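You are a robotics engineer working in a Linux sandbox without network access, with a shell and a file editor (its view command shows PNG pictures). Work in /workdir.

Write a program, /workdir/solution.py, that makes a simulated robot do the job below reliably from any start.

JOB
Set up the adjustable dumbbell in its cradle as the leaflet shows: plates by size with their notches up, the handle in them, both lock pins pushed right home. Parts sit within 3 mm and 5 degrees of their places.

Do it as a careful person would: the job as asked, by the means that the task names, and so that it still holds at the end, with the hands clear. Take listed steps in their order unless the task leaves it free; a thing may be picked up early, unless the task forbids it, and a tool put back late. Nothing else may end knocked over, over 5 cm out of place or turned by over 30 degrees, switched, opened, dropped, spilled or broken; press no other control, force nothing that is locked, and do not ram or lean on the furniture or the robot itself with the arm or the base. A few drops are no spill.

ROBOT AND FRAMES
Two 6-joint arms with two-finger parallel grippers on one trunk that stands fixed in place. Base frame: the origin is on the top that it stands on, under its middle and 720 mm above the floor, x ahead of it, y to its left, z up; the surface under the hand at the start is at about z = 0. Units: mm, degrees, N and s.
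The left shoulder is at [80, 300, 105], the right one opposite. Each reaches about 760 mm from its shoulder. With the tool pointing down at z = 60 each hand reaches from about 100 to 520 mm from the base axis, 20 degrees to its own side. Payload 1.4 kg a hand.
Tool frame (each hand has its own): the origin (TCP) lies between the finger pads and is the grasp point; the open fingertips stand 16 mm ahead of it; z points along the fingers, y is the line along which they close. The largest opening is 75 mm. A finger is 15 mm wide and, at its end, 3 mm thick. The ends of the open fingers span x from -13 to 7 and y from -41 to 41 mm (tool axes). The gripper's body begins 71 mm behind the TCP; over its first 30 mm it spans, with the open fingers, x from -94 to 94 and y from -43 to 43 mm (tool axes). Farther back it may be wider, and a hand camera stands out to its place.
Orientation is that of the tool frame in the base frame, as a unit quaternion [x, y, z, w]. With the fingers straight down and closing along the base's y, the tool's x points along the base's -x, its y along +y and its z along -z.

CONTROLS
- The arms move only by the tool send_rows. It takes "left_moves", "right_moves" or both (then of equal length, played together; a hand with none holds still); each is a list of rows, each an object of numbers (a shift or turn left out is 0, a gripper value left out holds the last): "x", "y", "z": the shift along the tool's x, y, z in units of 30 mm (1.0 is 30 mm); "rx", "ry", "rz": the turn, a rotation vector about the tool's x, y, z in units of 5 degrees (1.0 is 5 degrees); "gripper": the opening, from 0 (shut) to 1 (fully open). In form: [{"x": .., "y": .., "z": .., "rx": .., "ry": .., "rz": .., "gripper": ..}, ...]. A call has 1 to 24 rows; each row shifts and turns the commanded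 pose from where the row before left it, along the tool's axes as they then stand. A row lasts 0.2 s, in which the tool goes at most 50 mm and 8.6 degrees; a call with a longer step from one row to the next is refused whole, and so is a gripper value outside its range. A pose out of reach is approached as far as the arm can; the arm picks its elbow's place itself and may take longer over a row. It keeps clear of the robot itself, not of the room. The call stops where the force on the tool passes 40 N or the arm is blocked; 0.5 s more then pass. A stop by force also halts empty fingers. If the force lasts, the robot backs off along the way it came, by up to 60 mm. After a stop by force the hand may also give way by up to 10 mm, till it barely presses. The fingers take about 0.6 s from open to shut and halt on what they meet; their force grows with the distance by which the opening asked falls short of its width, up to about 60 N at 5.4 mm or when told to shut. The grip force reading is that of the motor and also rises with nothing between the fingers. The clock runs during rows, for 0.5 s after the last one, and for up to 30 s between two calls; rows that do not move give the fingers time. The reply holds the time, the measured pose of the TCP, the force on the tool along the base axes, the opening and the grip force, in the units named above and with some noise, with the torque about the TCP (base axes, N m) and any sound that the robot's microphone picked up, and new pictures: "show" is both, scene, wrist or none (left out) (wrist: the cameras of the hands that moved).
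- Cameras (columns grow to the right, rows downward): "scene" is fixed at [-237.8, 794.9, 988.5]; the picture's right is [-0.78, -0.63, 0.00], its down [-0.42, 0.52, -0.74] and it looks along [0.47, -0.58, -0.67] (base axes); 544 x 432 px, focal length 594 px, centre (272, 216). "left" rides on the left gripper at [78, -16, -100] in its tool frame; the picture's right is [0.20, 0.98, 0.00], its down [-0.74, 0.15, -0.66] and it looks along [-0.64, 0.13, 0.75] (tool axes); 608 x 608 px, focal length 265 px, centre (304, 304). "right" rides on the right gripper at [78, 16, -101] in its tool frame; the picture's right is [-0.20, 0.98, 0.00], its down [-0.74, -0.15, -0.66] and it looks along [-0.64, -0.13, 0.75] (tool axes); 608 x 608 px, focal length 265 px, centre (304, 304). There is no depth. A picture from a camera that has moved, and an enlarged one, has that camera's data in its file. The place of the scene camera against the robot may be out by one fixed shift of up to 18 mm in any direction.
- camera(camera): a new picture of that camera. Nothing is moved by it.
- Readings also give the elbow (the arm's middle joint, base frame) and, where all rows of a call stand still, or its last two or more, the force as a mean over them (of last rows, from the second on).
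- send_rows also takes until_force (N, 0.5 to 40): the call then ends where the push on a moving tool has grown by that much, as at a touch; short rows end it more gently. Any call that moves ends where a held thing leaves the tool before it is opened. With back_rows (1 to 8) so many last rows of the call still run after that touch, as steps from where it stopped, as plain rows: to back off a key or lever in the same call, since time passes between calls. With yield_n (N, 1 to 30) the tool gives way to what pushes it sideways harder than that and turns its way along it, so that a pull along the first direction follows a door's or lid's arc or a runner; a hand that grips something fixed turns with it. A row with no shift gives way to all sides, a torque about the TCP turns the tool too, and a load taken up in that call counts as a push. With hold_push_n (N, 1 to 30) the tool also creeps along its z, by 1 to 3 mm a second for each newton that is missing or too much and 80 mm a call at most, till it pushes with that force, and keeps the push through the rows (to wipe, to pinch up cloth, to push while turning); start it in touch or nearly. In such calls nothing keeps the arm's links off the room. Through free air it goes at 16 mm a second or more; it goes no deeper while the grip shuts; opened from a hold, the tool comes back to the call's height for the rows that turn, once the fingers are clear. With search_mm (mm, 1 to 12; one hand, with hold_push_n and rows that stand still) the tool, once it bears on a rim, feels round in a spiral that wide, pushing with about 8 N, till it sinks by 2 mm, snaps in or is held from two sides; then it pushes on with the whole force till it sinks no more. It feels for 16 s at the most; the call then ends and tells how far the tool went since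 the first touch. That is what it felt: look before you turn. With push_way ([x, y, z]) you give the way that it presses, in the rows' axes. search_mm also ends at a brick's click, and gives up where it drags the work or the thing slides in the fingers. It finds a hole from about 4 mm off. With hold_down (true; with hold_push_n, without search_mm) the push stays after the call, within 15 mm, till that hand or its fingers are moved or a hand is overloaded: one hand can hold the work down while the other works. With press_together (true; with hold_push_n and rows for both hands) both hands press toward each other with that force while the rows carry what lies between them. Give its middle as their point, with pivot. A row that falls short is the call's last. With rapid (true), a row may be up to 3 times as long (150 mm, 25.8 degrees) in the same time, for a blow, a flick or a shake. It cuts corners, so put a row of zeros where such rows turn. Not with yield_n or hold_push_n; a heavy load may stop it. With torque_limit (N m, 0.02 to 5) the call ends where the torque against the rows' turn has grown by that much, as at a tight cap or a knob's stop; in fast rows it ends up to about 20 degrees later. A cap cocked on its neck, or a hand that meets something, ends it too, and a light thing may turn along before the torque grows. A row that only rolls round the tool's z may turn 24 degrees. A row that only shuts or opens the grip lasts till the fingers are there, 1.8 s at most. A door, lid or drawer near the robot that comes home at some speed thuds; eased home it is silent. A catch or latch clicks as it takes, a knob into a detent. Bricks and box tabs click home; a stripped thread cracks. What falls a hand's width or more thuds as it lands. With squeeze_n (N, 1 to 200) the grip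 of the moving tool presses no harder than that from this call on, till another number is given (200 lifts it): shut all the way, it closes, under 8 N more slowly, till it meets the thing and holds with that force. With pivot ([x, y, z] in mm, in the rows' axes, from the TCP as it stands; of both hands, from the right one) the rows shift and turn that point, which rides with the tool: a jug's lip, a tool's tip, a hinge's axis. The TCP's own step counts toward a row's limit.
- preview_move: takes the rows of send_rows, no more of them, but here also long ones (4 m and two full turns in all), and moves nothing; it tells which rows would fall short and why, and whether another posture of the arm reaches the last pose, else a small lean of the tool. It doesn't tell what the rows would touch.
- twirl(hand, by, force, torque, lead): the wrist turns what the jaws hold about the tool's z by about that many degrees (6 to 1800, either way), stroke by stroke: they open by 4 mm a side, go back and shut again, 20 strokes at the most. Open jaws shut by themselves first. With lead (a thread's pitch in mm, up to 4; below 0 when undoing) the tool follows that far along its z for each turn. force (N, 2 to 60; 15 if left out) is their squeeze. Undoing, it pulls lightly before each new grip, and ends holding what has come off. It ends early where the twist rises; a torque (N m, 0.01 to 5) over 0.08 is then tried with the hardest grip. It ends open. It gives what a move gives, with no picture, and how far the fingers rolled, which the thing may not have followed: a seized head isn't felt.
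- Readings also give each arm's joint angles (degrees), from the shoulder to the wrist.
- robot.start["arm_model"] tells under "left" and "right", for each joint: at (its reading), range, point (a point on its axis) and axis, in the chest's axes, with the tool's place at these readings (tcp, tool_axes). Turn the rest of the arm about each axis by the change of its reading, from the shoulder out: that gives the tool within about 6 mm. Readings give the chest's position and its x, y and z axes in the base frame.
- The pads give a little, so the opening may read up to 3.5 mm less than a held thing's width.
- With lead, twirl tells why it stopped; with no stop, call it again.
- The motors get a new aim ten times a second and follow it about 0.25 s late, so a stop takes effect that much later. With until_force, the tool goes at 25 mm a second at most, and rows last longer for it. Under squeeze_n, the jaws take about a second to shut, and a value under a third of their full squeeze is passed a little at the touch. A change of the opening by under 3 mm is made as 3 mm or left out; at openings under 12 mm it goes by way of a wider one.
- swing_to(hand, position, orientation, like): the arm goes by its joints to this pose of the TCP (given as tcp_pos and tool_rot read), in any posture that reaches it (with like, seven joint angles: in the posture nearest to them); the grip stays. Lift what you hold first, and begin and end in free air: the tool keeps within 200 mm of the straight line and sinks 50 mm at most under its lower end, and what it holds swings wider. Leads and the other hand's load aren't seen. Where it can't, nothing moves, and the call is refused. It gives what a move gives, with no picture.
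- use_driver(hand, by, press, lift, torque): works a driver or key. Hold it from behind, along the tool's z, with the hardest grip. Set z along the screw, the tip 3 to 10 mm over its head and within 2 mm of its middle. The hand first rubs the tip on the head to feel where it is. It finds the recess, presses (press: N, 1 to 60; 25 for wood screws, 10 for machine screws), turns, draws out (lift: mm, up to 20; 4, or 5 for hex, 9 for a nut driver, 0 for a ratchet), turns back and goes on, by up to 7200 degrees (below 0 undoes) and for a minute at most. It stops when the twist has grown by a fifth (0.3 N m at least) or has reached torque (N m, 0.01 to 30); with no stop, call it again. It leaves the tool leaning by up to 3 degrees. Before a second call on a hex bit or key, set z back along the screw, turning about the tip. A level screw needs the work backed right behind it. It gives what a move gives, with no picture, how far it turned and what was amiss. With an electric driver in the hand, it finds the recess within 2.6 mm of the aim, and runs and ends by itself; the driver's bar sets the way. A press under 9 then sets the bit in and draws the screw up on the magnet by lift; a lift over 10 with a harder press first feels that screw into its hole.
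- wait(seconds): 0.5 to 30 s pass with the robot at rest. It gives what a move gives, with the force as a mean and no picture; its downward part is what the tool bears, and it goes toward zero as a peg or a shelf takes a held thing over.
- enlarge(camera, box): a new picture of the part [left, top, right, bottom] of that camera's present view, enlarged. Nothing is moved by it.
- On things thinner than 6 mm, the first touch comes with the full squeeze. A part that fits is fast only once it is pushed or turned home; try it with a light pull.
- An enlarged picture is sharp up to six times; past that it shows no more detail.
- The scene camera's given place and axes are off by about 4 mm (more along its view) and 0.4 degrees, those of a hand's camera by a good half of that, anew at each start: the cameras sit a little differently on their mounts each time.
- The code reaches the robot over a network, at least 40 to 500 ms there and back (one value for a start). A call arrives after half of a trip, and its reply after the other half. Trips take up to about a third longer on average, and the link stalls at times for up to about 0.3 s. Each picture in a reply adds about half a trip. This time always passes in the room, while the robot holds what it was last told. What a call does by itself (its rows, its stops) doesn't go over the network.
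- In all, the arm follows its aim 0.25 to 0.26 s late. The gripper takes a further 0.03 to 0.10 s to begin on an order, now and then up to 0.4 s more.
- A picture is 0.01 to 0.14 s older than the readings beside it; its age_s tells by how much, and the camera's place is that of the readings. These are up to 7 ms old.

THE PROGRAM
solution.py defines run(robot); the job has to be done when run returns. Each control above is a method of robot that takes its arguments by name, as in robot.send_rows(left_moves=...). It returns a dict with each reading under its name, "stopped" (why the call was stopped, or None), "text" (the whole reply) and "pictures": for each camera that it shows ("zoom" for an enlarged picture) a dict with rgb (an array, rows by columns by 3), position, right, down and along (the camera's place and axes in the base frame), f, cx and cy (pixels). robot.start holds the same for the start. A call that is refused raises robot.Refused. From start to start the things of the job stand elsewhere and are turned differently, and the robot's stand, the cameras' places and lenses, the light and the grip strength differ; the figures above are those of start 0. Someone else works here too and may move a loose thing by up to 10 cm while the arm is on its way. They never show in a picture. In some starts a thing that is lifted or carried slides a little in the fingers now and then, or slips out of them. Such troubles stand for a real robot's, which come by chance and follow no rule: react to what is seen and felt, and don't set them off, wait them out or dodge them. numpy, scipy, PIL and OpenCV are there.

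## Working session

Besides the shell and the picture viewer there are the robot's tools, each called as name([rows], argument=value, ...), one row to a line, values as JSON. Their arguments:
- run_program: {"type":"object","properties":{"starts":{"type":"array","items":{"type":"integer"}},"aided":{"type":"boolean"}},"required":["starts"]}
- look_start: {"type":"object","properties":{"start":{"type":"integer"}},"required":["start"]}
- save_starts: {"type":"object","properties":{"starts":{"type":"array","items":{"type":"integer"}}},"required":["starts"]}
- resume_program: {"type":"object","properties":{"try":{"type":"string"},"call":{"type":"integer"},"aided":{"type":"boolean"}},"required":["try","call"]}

Start 0 reads:
time: 0.0
left_tcp_pos: [393.9, 295.8, 113.6]
left_tool_rot: [-0.001, 1.0, -0.003, -0.015]
left_contact_force: [0.4, 0.4, -0.3]
left_wrist_torque: [0.02, 0.06, -0.02]
left_width: 75.0
left_gripper_force: 0.1
left_joint angles: [0.5, 25.3, 0.0, 76.5, 79.9, 89.6, 0.6]
left_elbow: [192.8, 299.0, 343.7]
right_tcp_pos: [397.8, -295.4, 118.9]
right_tool_rot: [0.001, 1.0, 0.004, -0.014]
right_contact_force: [-0.6, 0.4, -0.3]
right_wrist_torque: [-0.02, -0.03, 0.01]
right_width: 75.0
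right_gripper_force: 0.1
right_joint angles: [0.5, 26.3, 0.0, 73.8, 81.6, 89.6, 0.6]
right_elbow: [197.0, -299.1, 342.0]
chest position: [-0.1, 0.1, 105.0]
chest axes: [[1.0, 0.0, 0.0], [0.0, 1.0, 0.0], [0.0, 0.0, 1.0]]
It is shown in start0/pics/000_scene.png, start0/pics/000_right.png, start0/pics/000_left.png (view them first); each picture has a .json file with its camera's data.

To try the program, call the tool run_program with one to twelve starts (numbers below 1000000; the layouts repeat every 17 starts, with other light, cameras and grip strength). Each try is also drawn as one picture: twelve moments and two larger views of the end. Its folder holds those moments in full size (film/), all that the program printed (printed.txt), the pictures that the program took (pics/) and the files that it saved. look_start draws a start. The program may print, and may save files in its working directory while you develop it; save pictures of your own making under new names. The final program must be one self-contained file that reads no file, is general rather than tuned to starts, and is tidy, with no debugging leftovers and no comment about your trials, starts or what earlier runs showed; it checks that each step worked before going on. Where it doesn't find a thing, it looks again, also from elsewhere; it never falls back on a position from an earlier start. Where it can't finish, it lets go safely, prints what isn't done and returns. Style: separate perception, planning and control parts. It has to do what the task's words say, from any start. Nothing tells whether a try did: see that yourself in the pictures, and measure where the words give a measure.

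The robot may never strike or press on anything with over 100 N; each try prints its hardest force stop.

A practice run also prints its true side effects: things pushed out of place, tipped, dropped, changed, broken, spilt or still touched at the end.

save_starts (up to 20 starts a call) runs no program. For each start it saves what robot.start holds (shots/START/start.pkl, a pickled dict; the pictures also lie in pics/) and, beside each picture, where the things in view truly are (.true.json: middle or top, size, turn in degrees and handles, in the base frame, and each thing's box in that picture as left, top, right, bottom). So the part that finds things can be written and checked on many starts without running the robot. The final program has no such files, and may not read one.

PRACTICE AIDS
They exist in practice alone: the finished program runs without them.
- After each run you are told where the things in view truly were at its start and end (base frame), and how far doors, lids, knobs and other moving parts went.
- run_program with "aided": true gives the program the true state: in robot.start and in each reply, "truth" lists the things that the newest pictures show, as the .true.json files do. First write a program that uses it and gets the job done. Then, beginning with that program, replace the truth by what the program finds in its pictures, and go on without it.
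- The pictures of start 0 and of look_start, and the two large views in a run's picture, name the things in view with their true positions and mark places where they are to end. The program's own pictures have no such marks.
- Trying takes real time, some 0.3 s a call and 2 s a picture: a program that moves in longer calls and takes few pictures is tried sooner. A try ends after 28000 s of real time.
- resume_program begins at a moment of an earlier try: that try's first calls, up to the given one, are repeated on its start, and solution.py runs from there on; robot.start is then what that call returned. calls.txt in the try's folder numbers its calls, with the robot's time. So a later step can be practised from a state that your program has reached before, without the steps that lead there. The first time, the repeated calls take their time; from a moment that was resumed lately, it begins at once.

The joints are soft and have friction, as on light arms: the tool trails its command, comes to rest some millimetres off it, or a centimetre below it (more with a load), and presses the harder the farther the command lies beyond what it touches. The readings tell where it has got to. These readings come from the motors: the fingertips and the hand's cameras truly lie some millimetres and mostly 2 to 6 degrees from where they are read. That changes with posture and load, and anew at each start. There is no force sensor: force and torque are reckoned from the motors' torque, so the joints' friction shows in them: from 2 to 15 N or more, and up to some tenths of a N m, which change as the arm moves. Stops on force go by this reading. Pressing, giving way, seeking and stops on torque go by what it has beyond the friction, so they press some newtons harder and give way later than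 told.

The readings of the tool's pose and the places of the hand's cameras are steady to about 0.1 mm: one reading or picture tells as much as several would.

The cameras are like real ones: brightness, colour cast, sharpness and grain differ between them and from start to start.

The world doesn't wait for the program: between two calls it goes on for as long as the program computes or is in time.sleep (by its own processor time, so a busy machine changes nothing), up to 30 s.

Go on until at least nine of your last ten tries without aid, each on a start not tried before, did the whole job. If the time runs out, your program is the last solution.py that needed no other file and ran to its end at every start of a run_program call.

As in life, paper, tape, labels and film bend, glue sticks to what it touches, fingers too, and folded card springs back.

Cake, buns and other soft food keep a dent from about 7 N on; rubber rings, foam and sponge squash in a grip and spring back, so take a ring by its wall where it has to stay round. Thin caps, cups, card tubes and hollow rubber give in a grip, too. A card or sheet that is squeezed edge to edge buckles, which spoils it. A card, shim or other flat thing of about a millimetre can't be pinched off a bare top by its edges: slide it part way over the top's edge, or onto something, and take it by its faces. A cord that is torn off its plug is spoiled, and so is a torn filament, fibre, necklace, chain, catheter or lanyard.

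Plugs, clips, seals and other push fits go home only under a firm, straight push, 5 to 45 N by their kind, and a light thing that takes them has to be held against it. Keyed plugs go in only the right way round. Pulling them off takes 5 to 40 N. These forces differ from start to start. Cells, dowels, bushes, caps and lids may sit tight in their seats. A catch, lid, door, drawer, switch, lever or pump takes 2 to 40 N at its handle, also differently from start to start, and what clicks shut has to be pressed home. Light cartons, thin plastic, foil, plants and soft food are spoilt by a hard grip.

```bash
cd /workdir; ls -laR . | head -50; cat start0/pics/*.json; nproc; free -g; python3 -V; pip list 2>/dev/null | head -50
```

```text
.:
total 16
drwxr-xr-x  4 agent agent 4096 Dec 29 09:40 .
drwxr-xr-x 22 root  root  4096 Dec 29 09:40 ..
drwxr-xr-x  2 agent agent 4096 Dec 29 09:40 pics
drwxr-xr-x  3 agent agent 4096 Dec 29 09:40 start0

./pics:
total 8
drwxr-xr-x 2 agent agent 4096 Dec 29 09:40 .
drwxr-xr-x 4 agent agent 4096 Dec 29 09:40 ..

./start0:
total 12
drwxr-xr-x 3 agent agent 4096 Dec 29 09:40 .
drwxr-xr-x 4 agent agent 4096 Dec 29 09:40 ..
drwxr-xr-x 2 agent agent 4096 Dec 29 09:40 pics

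./start0/pics:
total 1288
drwxr-xr-x 2 agent agent   4096 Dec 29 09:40 .
drwxr-xr-x 3 agent agent   4096 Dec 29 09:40 ..
-rw-r--r-- 1 agent agent    196 Jan  1  1970 000_left.json
-rw-r--r-- 1 agent agent 497376 Jan  1  1970 000_left.png
-rw-r--r-- 1 agent agent    197 Jan  1  1970 000_right.json
-rw-r--r-- 1 agent agent 435185 Jan  1  1970 000_right.png
-rw-r--r-- 1 agent agent    195 Jan  1  1970 000_scene.json
-rw-r--r-- 1 agent agent 358533 Jan  1  1970 000_scene.png
{"position": [318.9, 281.0, 217.3], "right": [-0.2031, 0.9792, -0.0003], "down": [0.7566, 0.1571, 0.6348], "along": [0.6215, 0.1287, -0.7727], "f": 264.7, "cx": 304.0, "cy": 304.0, "age_s": 0.023}{"position": [321.7, -280.4, 222.1], "right": [0.2068, 0.9784, 0.0012], "down": [0.7558, -0.1605, 0.6349], "along": [0.6213, -0.1304, -0.7726], "f": 264.7, "cx": 304.0, "cy": 304.0, "age_s": 0.035}{"position": [-237.8, 794.9, 988.5], "right": [-0.776, -0.6307, 0.0], "down": [-0.4222, 0.5194, -0.743], "along": [0.4686, -0.5765, -0.6693], "f": 593.5, "cx": 272.0, "cy": 216.0, "age_s": 0.099}2
               total        used        free      shared  buff/cache   available
Mem:               3           0           3           0           0           3
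Swap:              0           0           0
Python 3.13.15
```

View /workdir/start0/pics/000_scene.png

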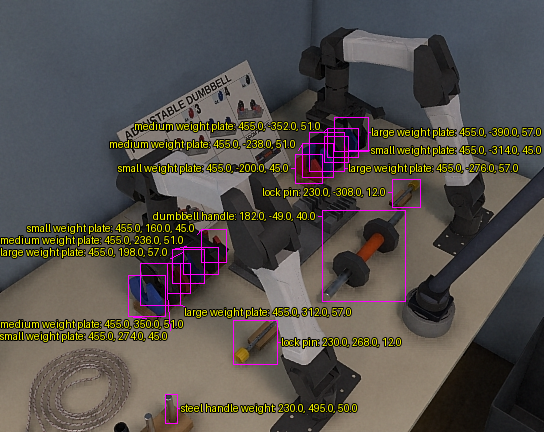

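View /workdir/start0/pics/000_right.png

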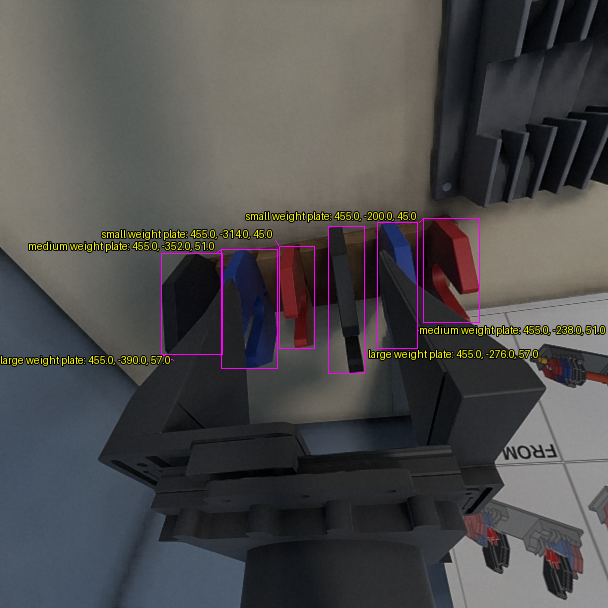

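View /workdir/start0/pics/000_left.png

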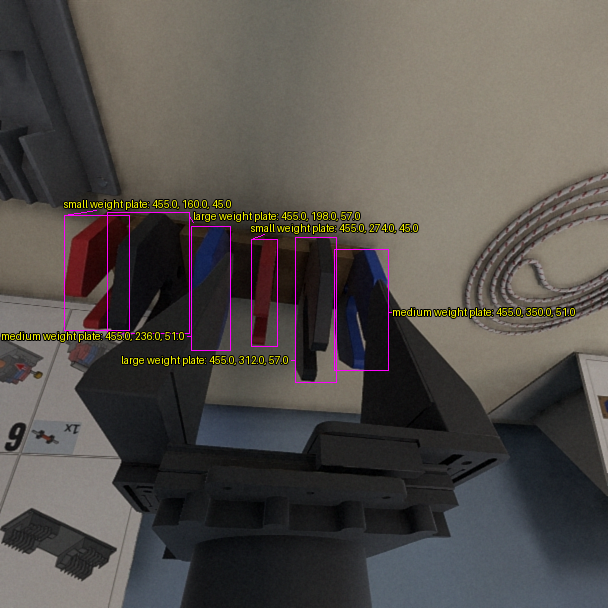

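save_starts(starts=[0,1,2,3,4,5,6,7,8,9,10,11,12,13,14,15,16])

```text
shots/0: start.pkl, pics/000_scene.true.json, pics/000_right.true.json, pics/000_left.true.json
shots/1: start.pkl, pics/000_scene.true.json, pics/000_right.true.json, pics/000_left.true.json
shots/2: start.pkl, pics/000_scene.true.json, pics/000_right.true.json, pics/000_left.true.json
shots/3: start.pkl, pics/000_scene.true.json, pics/000_right.true.json, pics/000_left.true.json
shots/4: start.pkl, pics/000_scene.true.json, pics/000_right.true.json, pics/000_left.true.json
shots/5: start.pkl, pics/000_scene.true.json, pics/000_right.true.json, pics/000_left.true.json
shots/6: start.pkl, pics/000_scene.true.json, pics/000_right.true.json, pics/000_left.true.json
shots/7: start.pkl, pics/000_scene.true.json, pics/000_right.true.json, pics/000_left.true.json
shots/8: start.pkl, pics/000_scene.true.json, pics/000_right.true.json, pics/000_left.true.json
shots/9: start.pkl, pics/000_scene.true.json, pics/000_right.true.json, pics/000_left.true.json
shots/10: start.pkl, pics/000_scene.true.json, pics/000_right.true.json, pics/000_left.true.json
shots/11: start.pkl, pics/000_scene.true.json, pics/000_right.true.json, pics/000_left.true.json
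shots/12: start.pkl, pics/000_scene.true.json, pics/000_right.true.json, pics/000_left.true.json
shots/13: start.pkl, pics/000_scene.true.json, pics/000_right.true.json, pics/000_left.true.json
shots/14: start.pkl, pics/000_scene.true.json, pics/000_right.true.json, pics/000_left.true.json
shots/15: start.pkl, pics/000_scene.true.json, pics/000_right.true.json, pics/000_left.true.json
shots/16: start.pkl, pics/000_scene.true.json, pics/000_right.true.json, pics/000_left.true.json
```

look_start(start=1)

```text
time: 0.0
left_tcp_pos: [395.6, 295.2, 105.9]
left_tool_rot: [-0.001, 1.0, -0.003, -0.01]
left_contact_force: [0.3, 0.1, 0.5]
left_wrist_torque: [-0.03, 0.03, 0.02]
left_width: 75.0
left_gripper_force: 0.1
left_joint angles: [0.6, 25.2, 0.0, 78.3, 77.6, 89.7, 0.7]
left_elbow: [192.0, 298.9, 344.0]
right_tcp_pos: [398.6, -294.8, 121.1]
right_tool_rot: [-0.001, 1.0, 0.004, -0.01]
right_contact_force: [0.4, -0.2, -0.1]
right_wrist_torque: [-0.02, -0.01, 0.02]
right_width: 75.0
right_gripper_force: 0.1
right_joint angles: [0.5, 25.9, 0.0, 73.8, 81.3, 89.5, 0.5]
right_elbow: [194.9, -299.0, 342.0]
chest position: [0.0, 0.1, 105.0]
chest axes: [[1.0, 0.0, 0.0], [0.0, 1.0, 0.0], [0.0, 0.0, 1.0]]
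pictures: runs/002_start1/pics/000_scene.png, runs/002_start1/pics/000_right.png, runs/002_start1/pics/000_left.png
```

```bash
cd /workdir; ls -R shots/0 runs; cat shots/0/pics/000_scene.true.json; echo; python3 -c "
import pickle
d=pickle.load(open('shots/0/start.pkl','rb'))
for k,v in d.items():
    if k=='pictures':
        for kk,vv in v.items(): print(kk,{a:(b if a!='rgb' else b.shape) for a,b in vv.items()})
    else: print(k,repr(v))
"; python3 -c "
import numpy, scipy, cv2, PIL; print(numpy.__version__, scipy.__version__, cv2.__version__, PIL.__version__)
import matplotlib"
```

```text
runs:
002_start1

runs/002_start1:
pics

runs/002_start1/pics:
000_left.json
000_left.png
000_right.json
000_right.png
000_scene.json
000_scene.png

shots/0:
pics
start.pkl

shots/0/pics:
000_left.json
000_left.png
000_left.true.json
000_right.json
000_right.png
000_right.true.json
000_scene.json
000_scene.png
000_scene.true.json
{"time_s": 0.0, "things": [{"name": "large weight plate", "centre": [455.0, 312.0, 57.0], "size": [10.0, 104.0, 104.0], "yaw": -90.0, "tilt": 0, "foot_top_z": [5.0, 109.0], "box": [140, 263, 180, 305]}, {"name": "large weight plate", "centre": [455.0, 198.0, 57.0], "size": [10.0, 104.0, 104.0], "yaw": -90.0, "tilt": 0, "foot_top_z": [5.0, 109.0], "box": [183, 247, 218, 274]}, {"name": "medium weight plate", "centre": [455.0, 350.0, 51.0], "size": [10.0, 92.0, 92.0], "yaw": -90.0, "tilt": 0, "foot_top_z": [5.0, 97.0], "box": [128, 275, 165, 316]}, {"name": "medium weight plate", "centre": [455.0, 236.0, 51.0], "size": [10.0, 92.0, 92.0], "yaw": -90.0, "tilt": 0, "foot_top_z": [5.0, 97.0], "box": [172, 249, 204, 283]}, {"name": "small weight plate", "centre": [455.0, 160.0, 45.0], "size": [10.0, 80.0, 80.0], "yaw": -90.0, "tilt": 0, "foot_top_z": [5.0, 85.0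], "box": [201, 229, 226, 262]}, {"name": "small weight plate", "centre": [455.0, 274.0, 45.0], "size": [10.0, 80.0, 80.0], "yaw": -90.0, "tilt": 0, "foot_top_z": [5.0, 85.0], "box": [167, 263, 190, 293]}, {"name": "lock pin", "centre": [230.0, 268.0, 12.0], "size": [24.0, 24.0, 118.0], "yaw": -1.0, "tilt": 90, "foot_top_z": [0.0, 24.0], "box": [233, 320, 277, 364]}, {"name": "large weight plate", "centre": [455.0, -390.0, 57.0], "size": [10.0, 104.0, 104.0], "yaw": -90.0, "tilt": 0, "foot_top_z": [5.0, 109.0], "box": [334, 117, 368, 151]}, {"name": "large weight plate", "centre": [455.0, -276.0, 57.0], "size": [10.0, 104.0, 104.0], "yaw": -90.0, "tilt": 0, "foot_top_z": [5.0, 109.0], "box": [309, 132, 344, 171]}, {"name": "medium weight plate", "centre": [455.0, -238.0, 51.0], "size": [10.0, 92.0, 92.0], "yaw": -90.0, "tilt": 0, "foot_top_z": [5.0, 97.0], "box": [302, 143, 333, 177]}, {"name": "medium weight plate", "centre": [455.0, -352.0, 51.0], "size": [10.0, 92.0, 92.0], "yaw": -90.0, "tilt": 0, "foot_top_z": [5.0, 97.0], "box": [327, 128, 358, 157]}, {"name": "small weight plate", "centre": [455.0, -200.0, 45.0], "size": [10.0, 80.0, 80.0], "yaw": -90.0, "tilt": 0, "foot_top_z": [5.0, 85.0], "box": [295, 154, 322, 183]}, {"name": "small weight plate", "centre": [455.0, -314.0, 45.0], "size": [10.0, 80.0, 80.0], "yaw": -90.0, "tilt": 0, "foot_top_z": [5.0, 85.0], "box": [324, 136, 348, 162]}, {"name": "lock pin", "centre": [230.0, -308.0, 12.0], "size": [24.0, 24.0, 118.0], "yaw": -179.0, "tilt": 90, "foot_top_z": [0.0, 24.0], "box": [392, 179, 420, 207]}, {"name": "dumbbell handle", "centre": [182.0, -49.0, 40.0], "size": [324.0, 80.0, 80.0], "yaw": -88.0, "tilt": 0, "foot_top_z": [0.0, 80.0], "box": [322, 210, 405, 301]}, {"name": "steel handle weight", "centre":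 [230.0, 495.0, 50.0], "size": [12.0, 12.0, 90.0], "yaw": -90.0, "tilt": 0, "foot_top_z": [5.0, 95.0], "box": [165, 394, 177, 423]}]}
stopped None
text 'time: 0.0\nleft_tcp_pos: [393.9, 295.8, 113.6]\nleft_tool_rot: [-0.001, 1.0, -0.003, -0.015]\nleft_contact_force: [0.4, 0.4, -0.3]\nleft_wrist_torque: [0.02, 0.06, -0.02]\nleft_width: 75.0\nleft_gripper_force: 0.1\nleft_joint angles: [0.5, 25.3, 0.0, 76.5, 79.9, 89.6, 0.6]\nleft_elbow: [192.8, 299.0, 343.7]\nright_tcp_pos: [397.8, -295.4, 118.9]\nright_tool_rot: [0.001, 1.0, 0.004, -0.014]\nright_contact_force: [-0.6, 0.4, -0.3]\nright_wrist_torque: [-0.02, -0.03, 0.01]\nright_width: 75.0\nright_gripper_force: 0.1\nright_joint angles: [0.5, 26.3, 0.0, 73.8, 81.6, 89.6, 0.6]\nright_elbow: [197.0, -299.1, 342.0]\nchest position: [-0.1, 0.1, 105.0]\nchest axes: [[1.0, 0.0, 0.0], [0.0, 1.0, 0.0], [0.0, 0.0, 1.0]]'
time 0.0
left_tcp_pos [393.9, 295.8, 113.6]
left_tool_rot [-0.001, 1.0, -0.003, -0.015]
left_contact_force [0.4, 0.4, -0.3]
left_wrist_torque [0.02, 0.06, -0.02]
left_width 75.0
left_gripper_force 0.1
left_joint angles [0.5, 25.3, 0.0, 76.5, 79.9, 89.6, 0.6]
left_elbow [192.8, 299.0, 343.7]
right_tcp_pos [397.8, -295.4, 118.9]
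right_tool_rot [0.001, 1.0, 0.004, -0.014]
right_contact_force [-0.6, 0.4, -0.3]
right_wrist_torque [-0.02, -0.03, 0.01]
right_width 75.0
right_gripper_force 0.1
right_joint angles [0.5, 26.3, 0.0, 73.8, 81.6, 89.6, 0.6]
right_elbow [197.0, -299.1, 342.0]
chest position [-0.1, 0.1, 105.0]
chest axes [[1.0, 0.0, 0.0], [0.0, 1.0, 0.0], [0.0, 0.0, 1.0]]
scene {'position': array([-237.8,  794.9,  988.5]), 'right': array([-0.776 , -0.6307,  0.    ]), 'down': array([-0.4222,  0.5194, -0.743 ]), 'along': array([ 0.4686, -0.5765, -0.6693]), 'f': 593.5, 'cx': 272.0, 'cy': 216.0, 'age_s': 0.099, 'rgb': (432, 544, 3)}
right {'position': array([ 321.7, -280.4,  222.1]), 'right': array([0.2068, 0.9784, 0.0012]), 'down': array([ 0.7558, -0.1605,  0.6349]), 'along': array([ 0.6213, -0.1304, -0.7726]), 'f': 264.7, 'cx': 304.0, 'cy': 304.0, 'age_s': 0.035, 'rgb': (608, 608, 3)}
left {'position': array([318.9, 281. , 217.3]), 'right': array([-2.031e-01,  9.792e-01, -3.000e-04]), 'down': array([0.7566, 0.1571, 0.6348]), 'along': array([ 0.6215,  0.1287, -0.7727]), 'f': 264.7, 'cx': 304.0, 'cy': 304.0, 'age_s': 0.023, 'rgb': (608, 608, 3)}
arm_model {'left': {'at': [0.5, 25.3, 0.0, 76.47, 79.88, 89.64, 0.61], 'range': [[-148.0, 173.0], [-88.0, 118.0], [0.0, 0.0], [2.0, 175.0], [-88.0, 88.0], [2.0, 178.0], [-118.0, 118.0]], 'point': [[60.0, 300.0, -40.9], [80.0, 299.8, 0.0], [80.0, 299.8, 0.0], [192.8, 298.8, 238.7], [444.9, 296.6, 247.5], [482.2, 296.3, 172.4], [441.7, 296.5, 138.2]], 'axis': [[0.0, 0.0, -1.0], [0.0087, 1.0, 0.0], [0.0, 0.0, 0.0], [0.0087, 1.0, 0.0], [0.0087, 1.0, 0.0], [0.9995, -0.0087, -0.0288], [0.0289, 0.0061, 0.9996]], 'slides': [False, False, False, False, False, False, False], 'tcp': [394.0, 295.6, 8.6], 'tool_axes': [[-0.9996, -0.0019, 0.0289], [-0.0021, 1.0, -0.006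], [-0.0289, -0.0061, -0.9996]]}, 'right': {'at': [0.51, 26.27, 0.0, 73.79, 81.56, 89.55, 0.64], 'range': [[-148.0, 173.0], [-88.0, 118.0], [0.0, 0.0], [2.0, 175.0], [-88.0, 88.0], [2.0, 178.0], [-118.0, 118.0]], 'point': [[60.0, -300.0, -40.9], [80.0, -299.8, 0.0], [80.0, -299.8, 0.0], [196.9, -298.8, 236.8], [448.6, -296.5, 253.0], [485.9, -296.2, 177.9], [445.5, -296.3, 143.8]], 'axis': [[0.0, 0.0, 1.0], [-0.0089, 1.0, 0.0], [0.0, 0.0, 0.0], [-0.0089, 1.0, 0.0], [-0.0089, 1.0, 0.0], [-0.9996, -0.0089, 0.0284], [-0.0284, 0.0076, -0.9996]], 'slides': [False, False, False, False, False, False, False], 'tcp': [397.8, -295.2, 14.1], 'tool_axes': [[-0.9996, 0.0023, 0.0285], [0.0025, 1.0, 0.0075], [-0.0284, 0.0076, -0.9996]]}}
2.3.5 1.16.1 4.12.0 12.3.0Traceback (most recent call last):
  File "<string>", line 3, in <module>
    import matplotlib
ModuleNotFoundError: No module named 'matplotlib'
```

View /workdir/runs/002_start1/pics/000_scene.png

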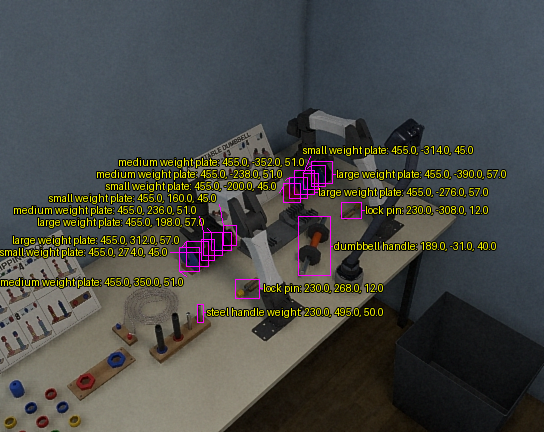

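```bash
cd /workdir; python3 -c "
import json,pickle
for s in range(17):
    th={}
    for c in ['scene','left','right']:
        for t in json.load(open(f'shots/{s}/pics/000_{c}.true.json'))['things']:
            th[(t['name'],tuple(t['centre']))]=t
    d=pickle.load(open(f'shots/{s}/start.pkl','rb'))
    print('---',s, d['pictures']['scene']['position'],d['pictures']['scene']['f'],d['pictures']['left']['f'],d['pictures']['right']['f'],d['left_tcp_pos'],d['right_tcp_pos'],d['chest position'])
    pl=sorted([t for t in th.values() if 'plate' in t['name']],key=lambda t:t['centre'][1])
    print('  ',' '.join('%s(%d,%d,%d,%d)'%(t['name'][0],*t['centre'][:2],t['yaw'],t['tilt']) for t in pl))
    for t in th.values():
        if 'plate' not in t['name']: print('  ',t['name'],t['centre'],t['size'],t['yaw'],t['tilt'],{k:v for k,v in t.items() if k not in ('name','centre','size','yaw','tilt','box','foot_top_z')})
"
python3 -c "
import cv2,numpy as np
ims=[cv2.imread(f'shots/{s}/pics/000_scene.png') for s in range(12)]
cv2.imwrite('pics/m.png',np.vstack([np.hstack(ims[i*3:i*3+3]) for i in range(4)]))
"
```

```text
--- 0 [-237.8  794.9  988.5] 593.5 264.7 264.7 [393.9, 295.8, 113.6] [397.8, -295.4, 118.9] [-0.1, 0.1, 105.0]
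   l(455,-390,-90,0) m(455,-352,-90,0) s(455,-314,-90,0) l(455,-276,-90,0) m(455,-238,-90,0) s(455,-200,-90,0) s(455,160,-90,0) l(455,198,-90,0) m(455,236,-90,0) s(455,274,-90,0) l(455,312,-90,0) m(455,350,-90,0)
   lock pin [230.0, 268.0, 12.0] [24.0, 24.0, 118.0] -1.0 90 {}
   lock pin [230.0, -308.0, 12.0] [24.0, 24.0, 118.0] -179.0 90 {}
   dumbbell handle [182.0, -49.0, 40.0] [324.0, 80.0, 80.0] -88.0 0 {}
   steel handle weight [230.0, 495.0, 50.0] [12.0, 12.0, 90.0] -90.0 0 {}
--- 1 [-815.5 1257.9 1542.3] 593.5 264.7 264.7 [395.6, 295.2, 105.9] [398.6, -294.8, 121.1] [0.0, 0.1, 105.0]
   l(455,-390,-90,0) m(455,-352,-90,0) s(455,-314,-90,0) l(455,-276,-90,0) m(455,-238,-90,0) s(455,-200,-90,0) s(455,160,-90,0) l(455,198,-90,0) m(455,236,-90,0) s(455,274,-90,0) l(455,312,-90,0) m(455,350,-90,0)
   lock pin [230.0, 268.0, 12.0] [24.0, 24.0, 118.0] -1.0 90 {}
   lock pin [230.0, -308.0, 12.0] [24.0, 24.0, 118.0] -179.0 90 {}
   dumbbell handle [189.0, -31.0, 40.0] [324.0, 80.0, 80.0] -65.0 0 {}
   steel handle weight [230.0, 495.0, 50.0] [12.0, 12.0, 90.0] -90.0 0 {}
--- 2 [-441.1 1576.3 1355.9] 593.5 264.7 264.7 [396.8, 295.3, 113.0] [262.1, -473.9, 118.3] [-0.1, -0.0, 104.9]
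   l(455,-440,-90,0) m(455,-402,-90,0) s(455,-364,-90,0) l(455,-326,-90,0) m(455,-288,-90,0) s(455,-250,-90,0) s(455,110,-90,0) l(455,148,-90,0) m(455,186,-90,0) s(455,224,-90,0) l(455,262,-90,0) m(455,300,-90,0)
   lock pin [230.0, 218.0, 12.0] [24.0, 24.0, 118.0] -1.0 90 {}
   lock pin [230.0, -358.0, 12.0] [24.0, 24.0, 118.0] -179.0 90 {}
   dumbbell handle [249.0, -92.0, 40.0] [324.0, 80.0, 80.0] 87.0 0 {}
   steel handle weight [230.0, 445.0, 50.0] [12.0, 12.0, 90.0] -90.0 0 {}
--- 3 [-407.2  892.3 1385. ] 593.5 264.7 264.7 [398.6, 295.1, 111.3] [397.0, -295.1, 119.4] [-0.2, -0.0, 105.0]
   l(455,-390,-90,0) m(455,-352,-90,0) s(455,-314,-90,0) l(455,-276,-90,0) m(455,-238,-90,0) s(455,-200,-90,0) s(455,160,-90,0) l(455,198,-90,0) m(455,236,-90,0) s(455,274,-90,0) l(455,312,-90,0) m(455,350,-90,0)
   lock pin [230.0, 268.0, 12.0] [24.0, 24.0, 118.0] -1.0 90 {}
   lock pin [230.0, -308.0, 12.0] [24.0, 24.0, 118.0] -179.0 90 {}
   dumbbell handle [203.0, -51.0, 40.0] [324.0, 80.0, 80.0] 68.0 0 {}
   steel handle weight [230.0, 495.0, 50.0] [12.0, 12.0, 90.0] -90.0 0 {}
--- 4 [-103.4   -9.6 1007.5] 554.2 264.7 264.7 [395.4, 295.1, 113.6] [395.6, -296.0, 120.8] [0.2, -0.1, 104.9]
   l(455,-390,-90,0) m(455,-352,-90,0) s(455,-314,-90,0) l(455,-276,-90,0) m(455,-238,-90,0) s(455,-200,-90,0) s(455,160,-90,0) l(455,198,-90,0) m(455,236,-90,0) s(455,274,-90,0) l(455,312,-90,0) m(455,350,-90,0)
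   lock pin [230.0, 268.0, 12.0] [24.0, 24.0, 118.0] -1.0 90 {}
   lock pin [230.0, -308.0, 12.0] [24.0, 24.0, 118.0] -179.0 90 {}
   dumbbell handle [202.0, -42.0, 40.0] [324.0, 80.0, 80.0] -92.0 0 {}
   steel handle weight [230.0, 495.0, 50.0] [12.0, 12.0, 90.0] -90.0 0 {}
--- 5 [  43.9 -216.2 1034.5] 477.2 264.7 264.7 [398.0, 295.2, 120.1] [395.4, -295.5, 125.7] [-0.1, 0.2, 105.0]
   l(455,-390,-90,0) m(455,-352,-90,0) s(455,-314,-90,0) l(455,-276,-90,0) m(455,-238,-90,0) s(455,-200,-90,0) s(455,160,-90,0) l(455,198,-90,0) m(455,236,-90,0) s(455,274,-90,0) l(455,312,-90,0) m(455,350,-90,0)
   lock pin [230.0, 268.0, 12.0] [24.0, 24.0, 118.0] -1.0 90 {}
   lock pin [230.0, -308.0, 12.0] [24.0, 24.0, 118.0] -179.0 90 {}
   dumbbell handle [175.0, -45.0, 40.0] [324.0, 80.0, 80.0] -105.0 0 {}Traceback (most recent call last):
  File "<string>", line 13, in <module>
    if 'plate' not in t['name']: print('  ',t['name'],t['centre'],t['size'],t['yaw'],t['tilt'],{k:v for k,v in t.items() if k not in ('name','centre','size','yaw','tilt','box','foot_top_z')})
                                                                  ~^^^^^^^^
KeyError: 'size'
```

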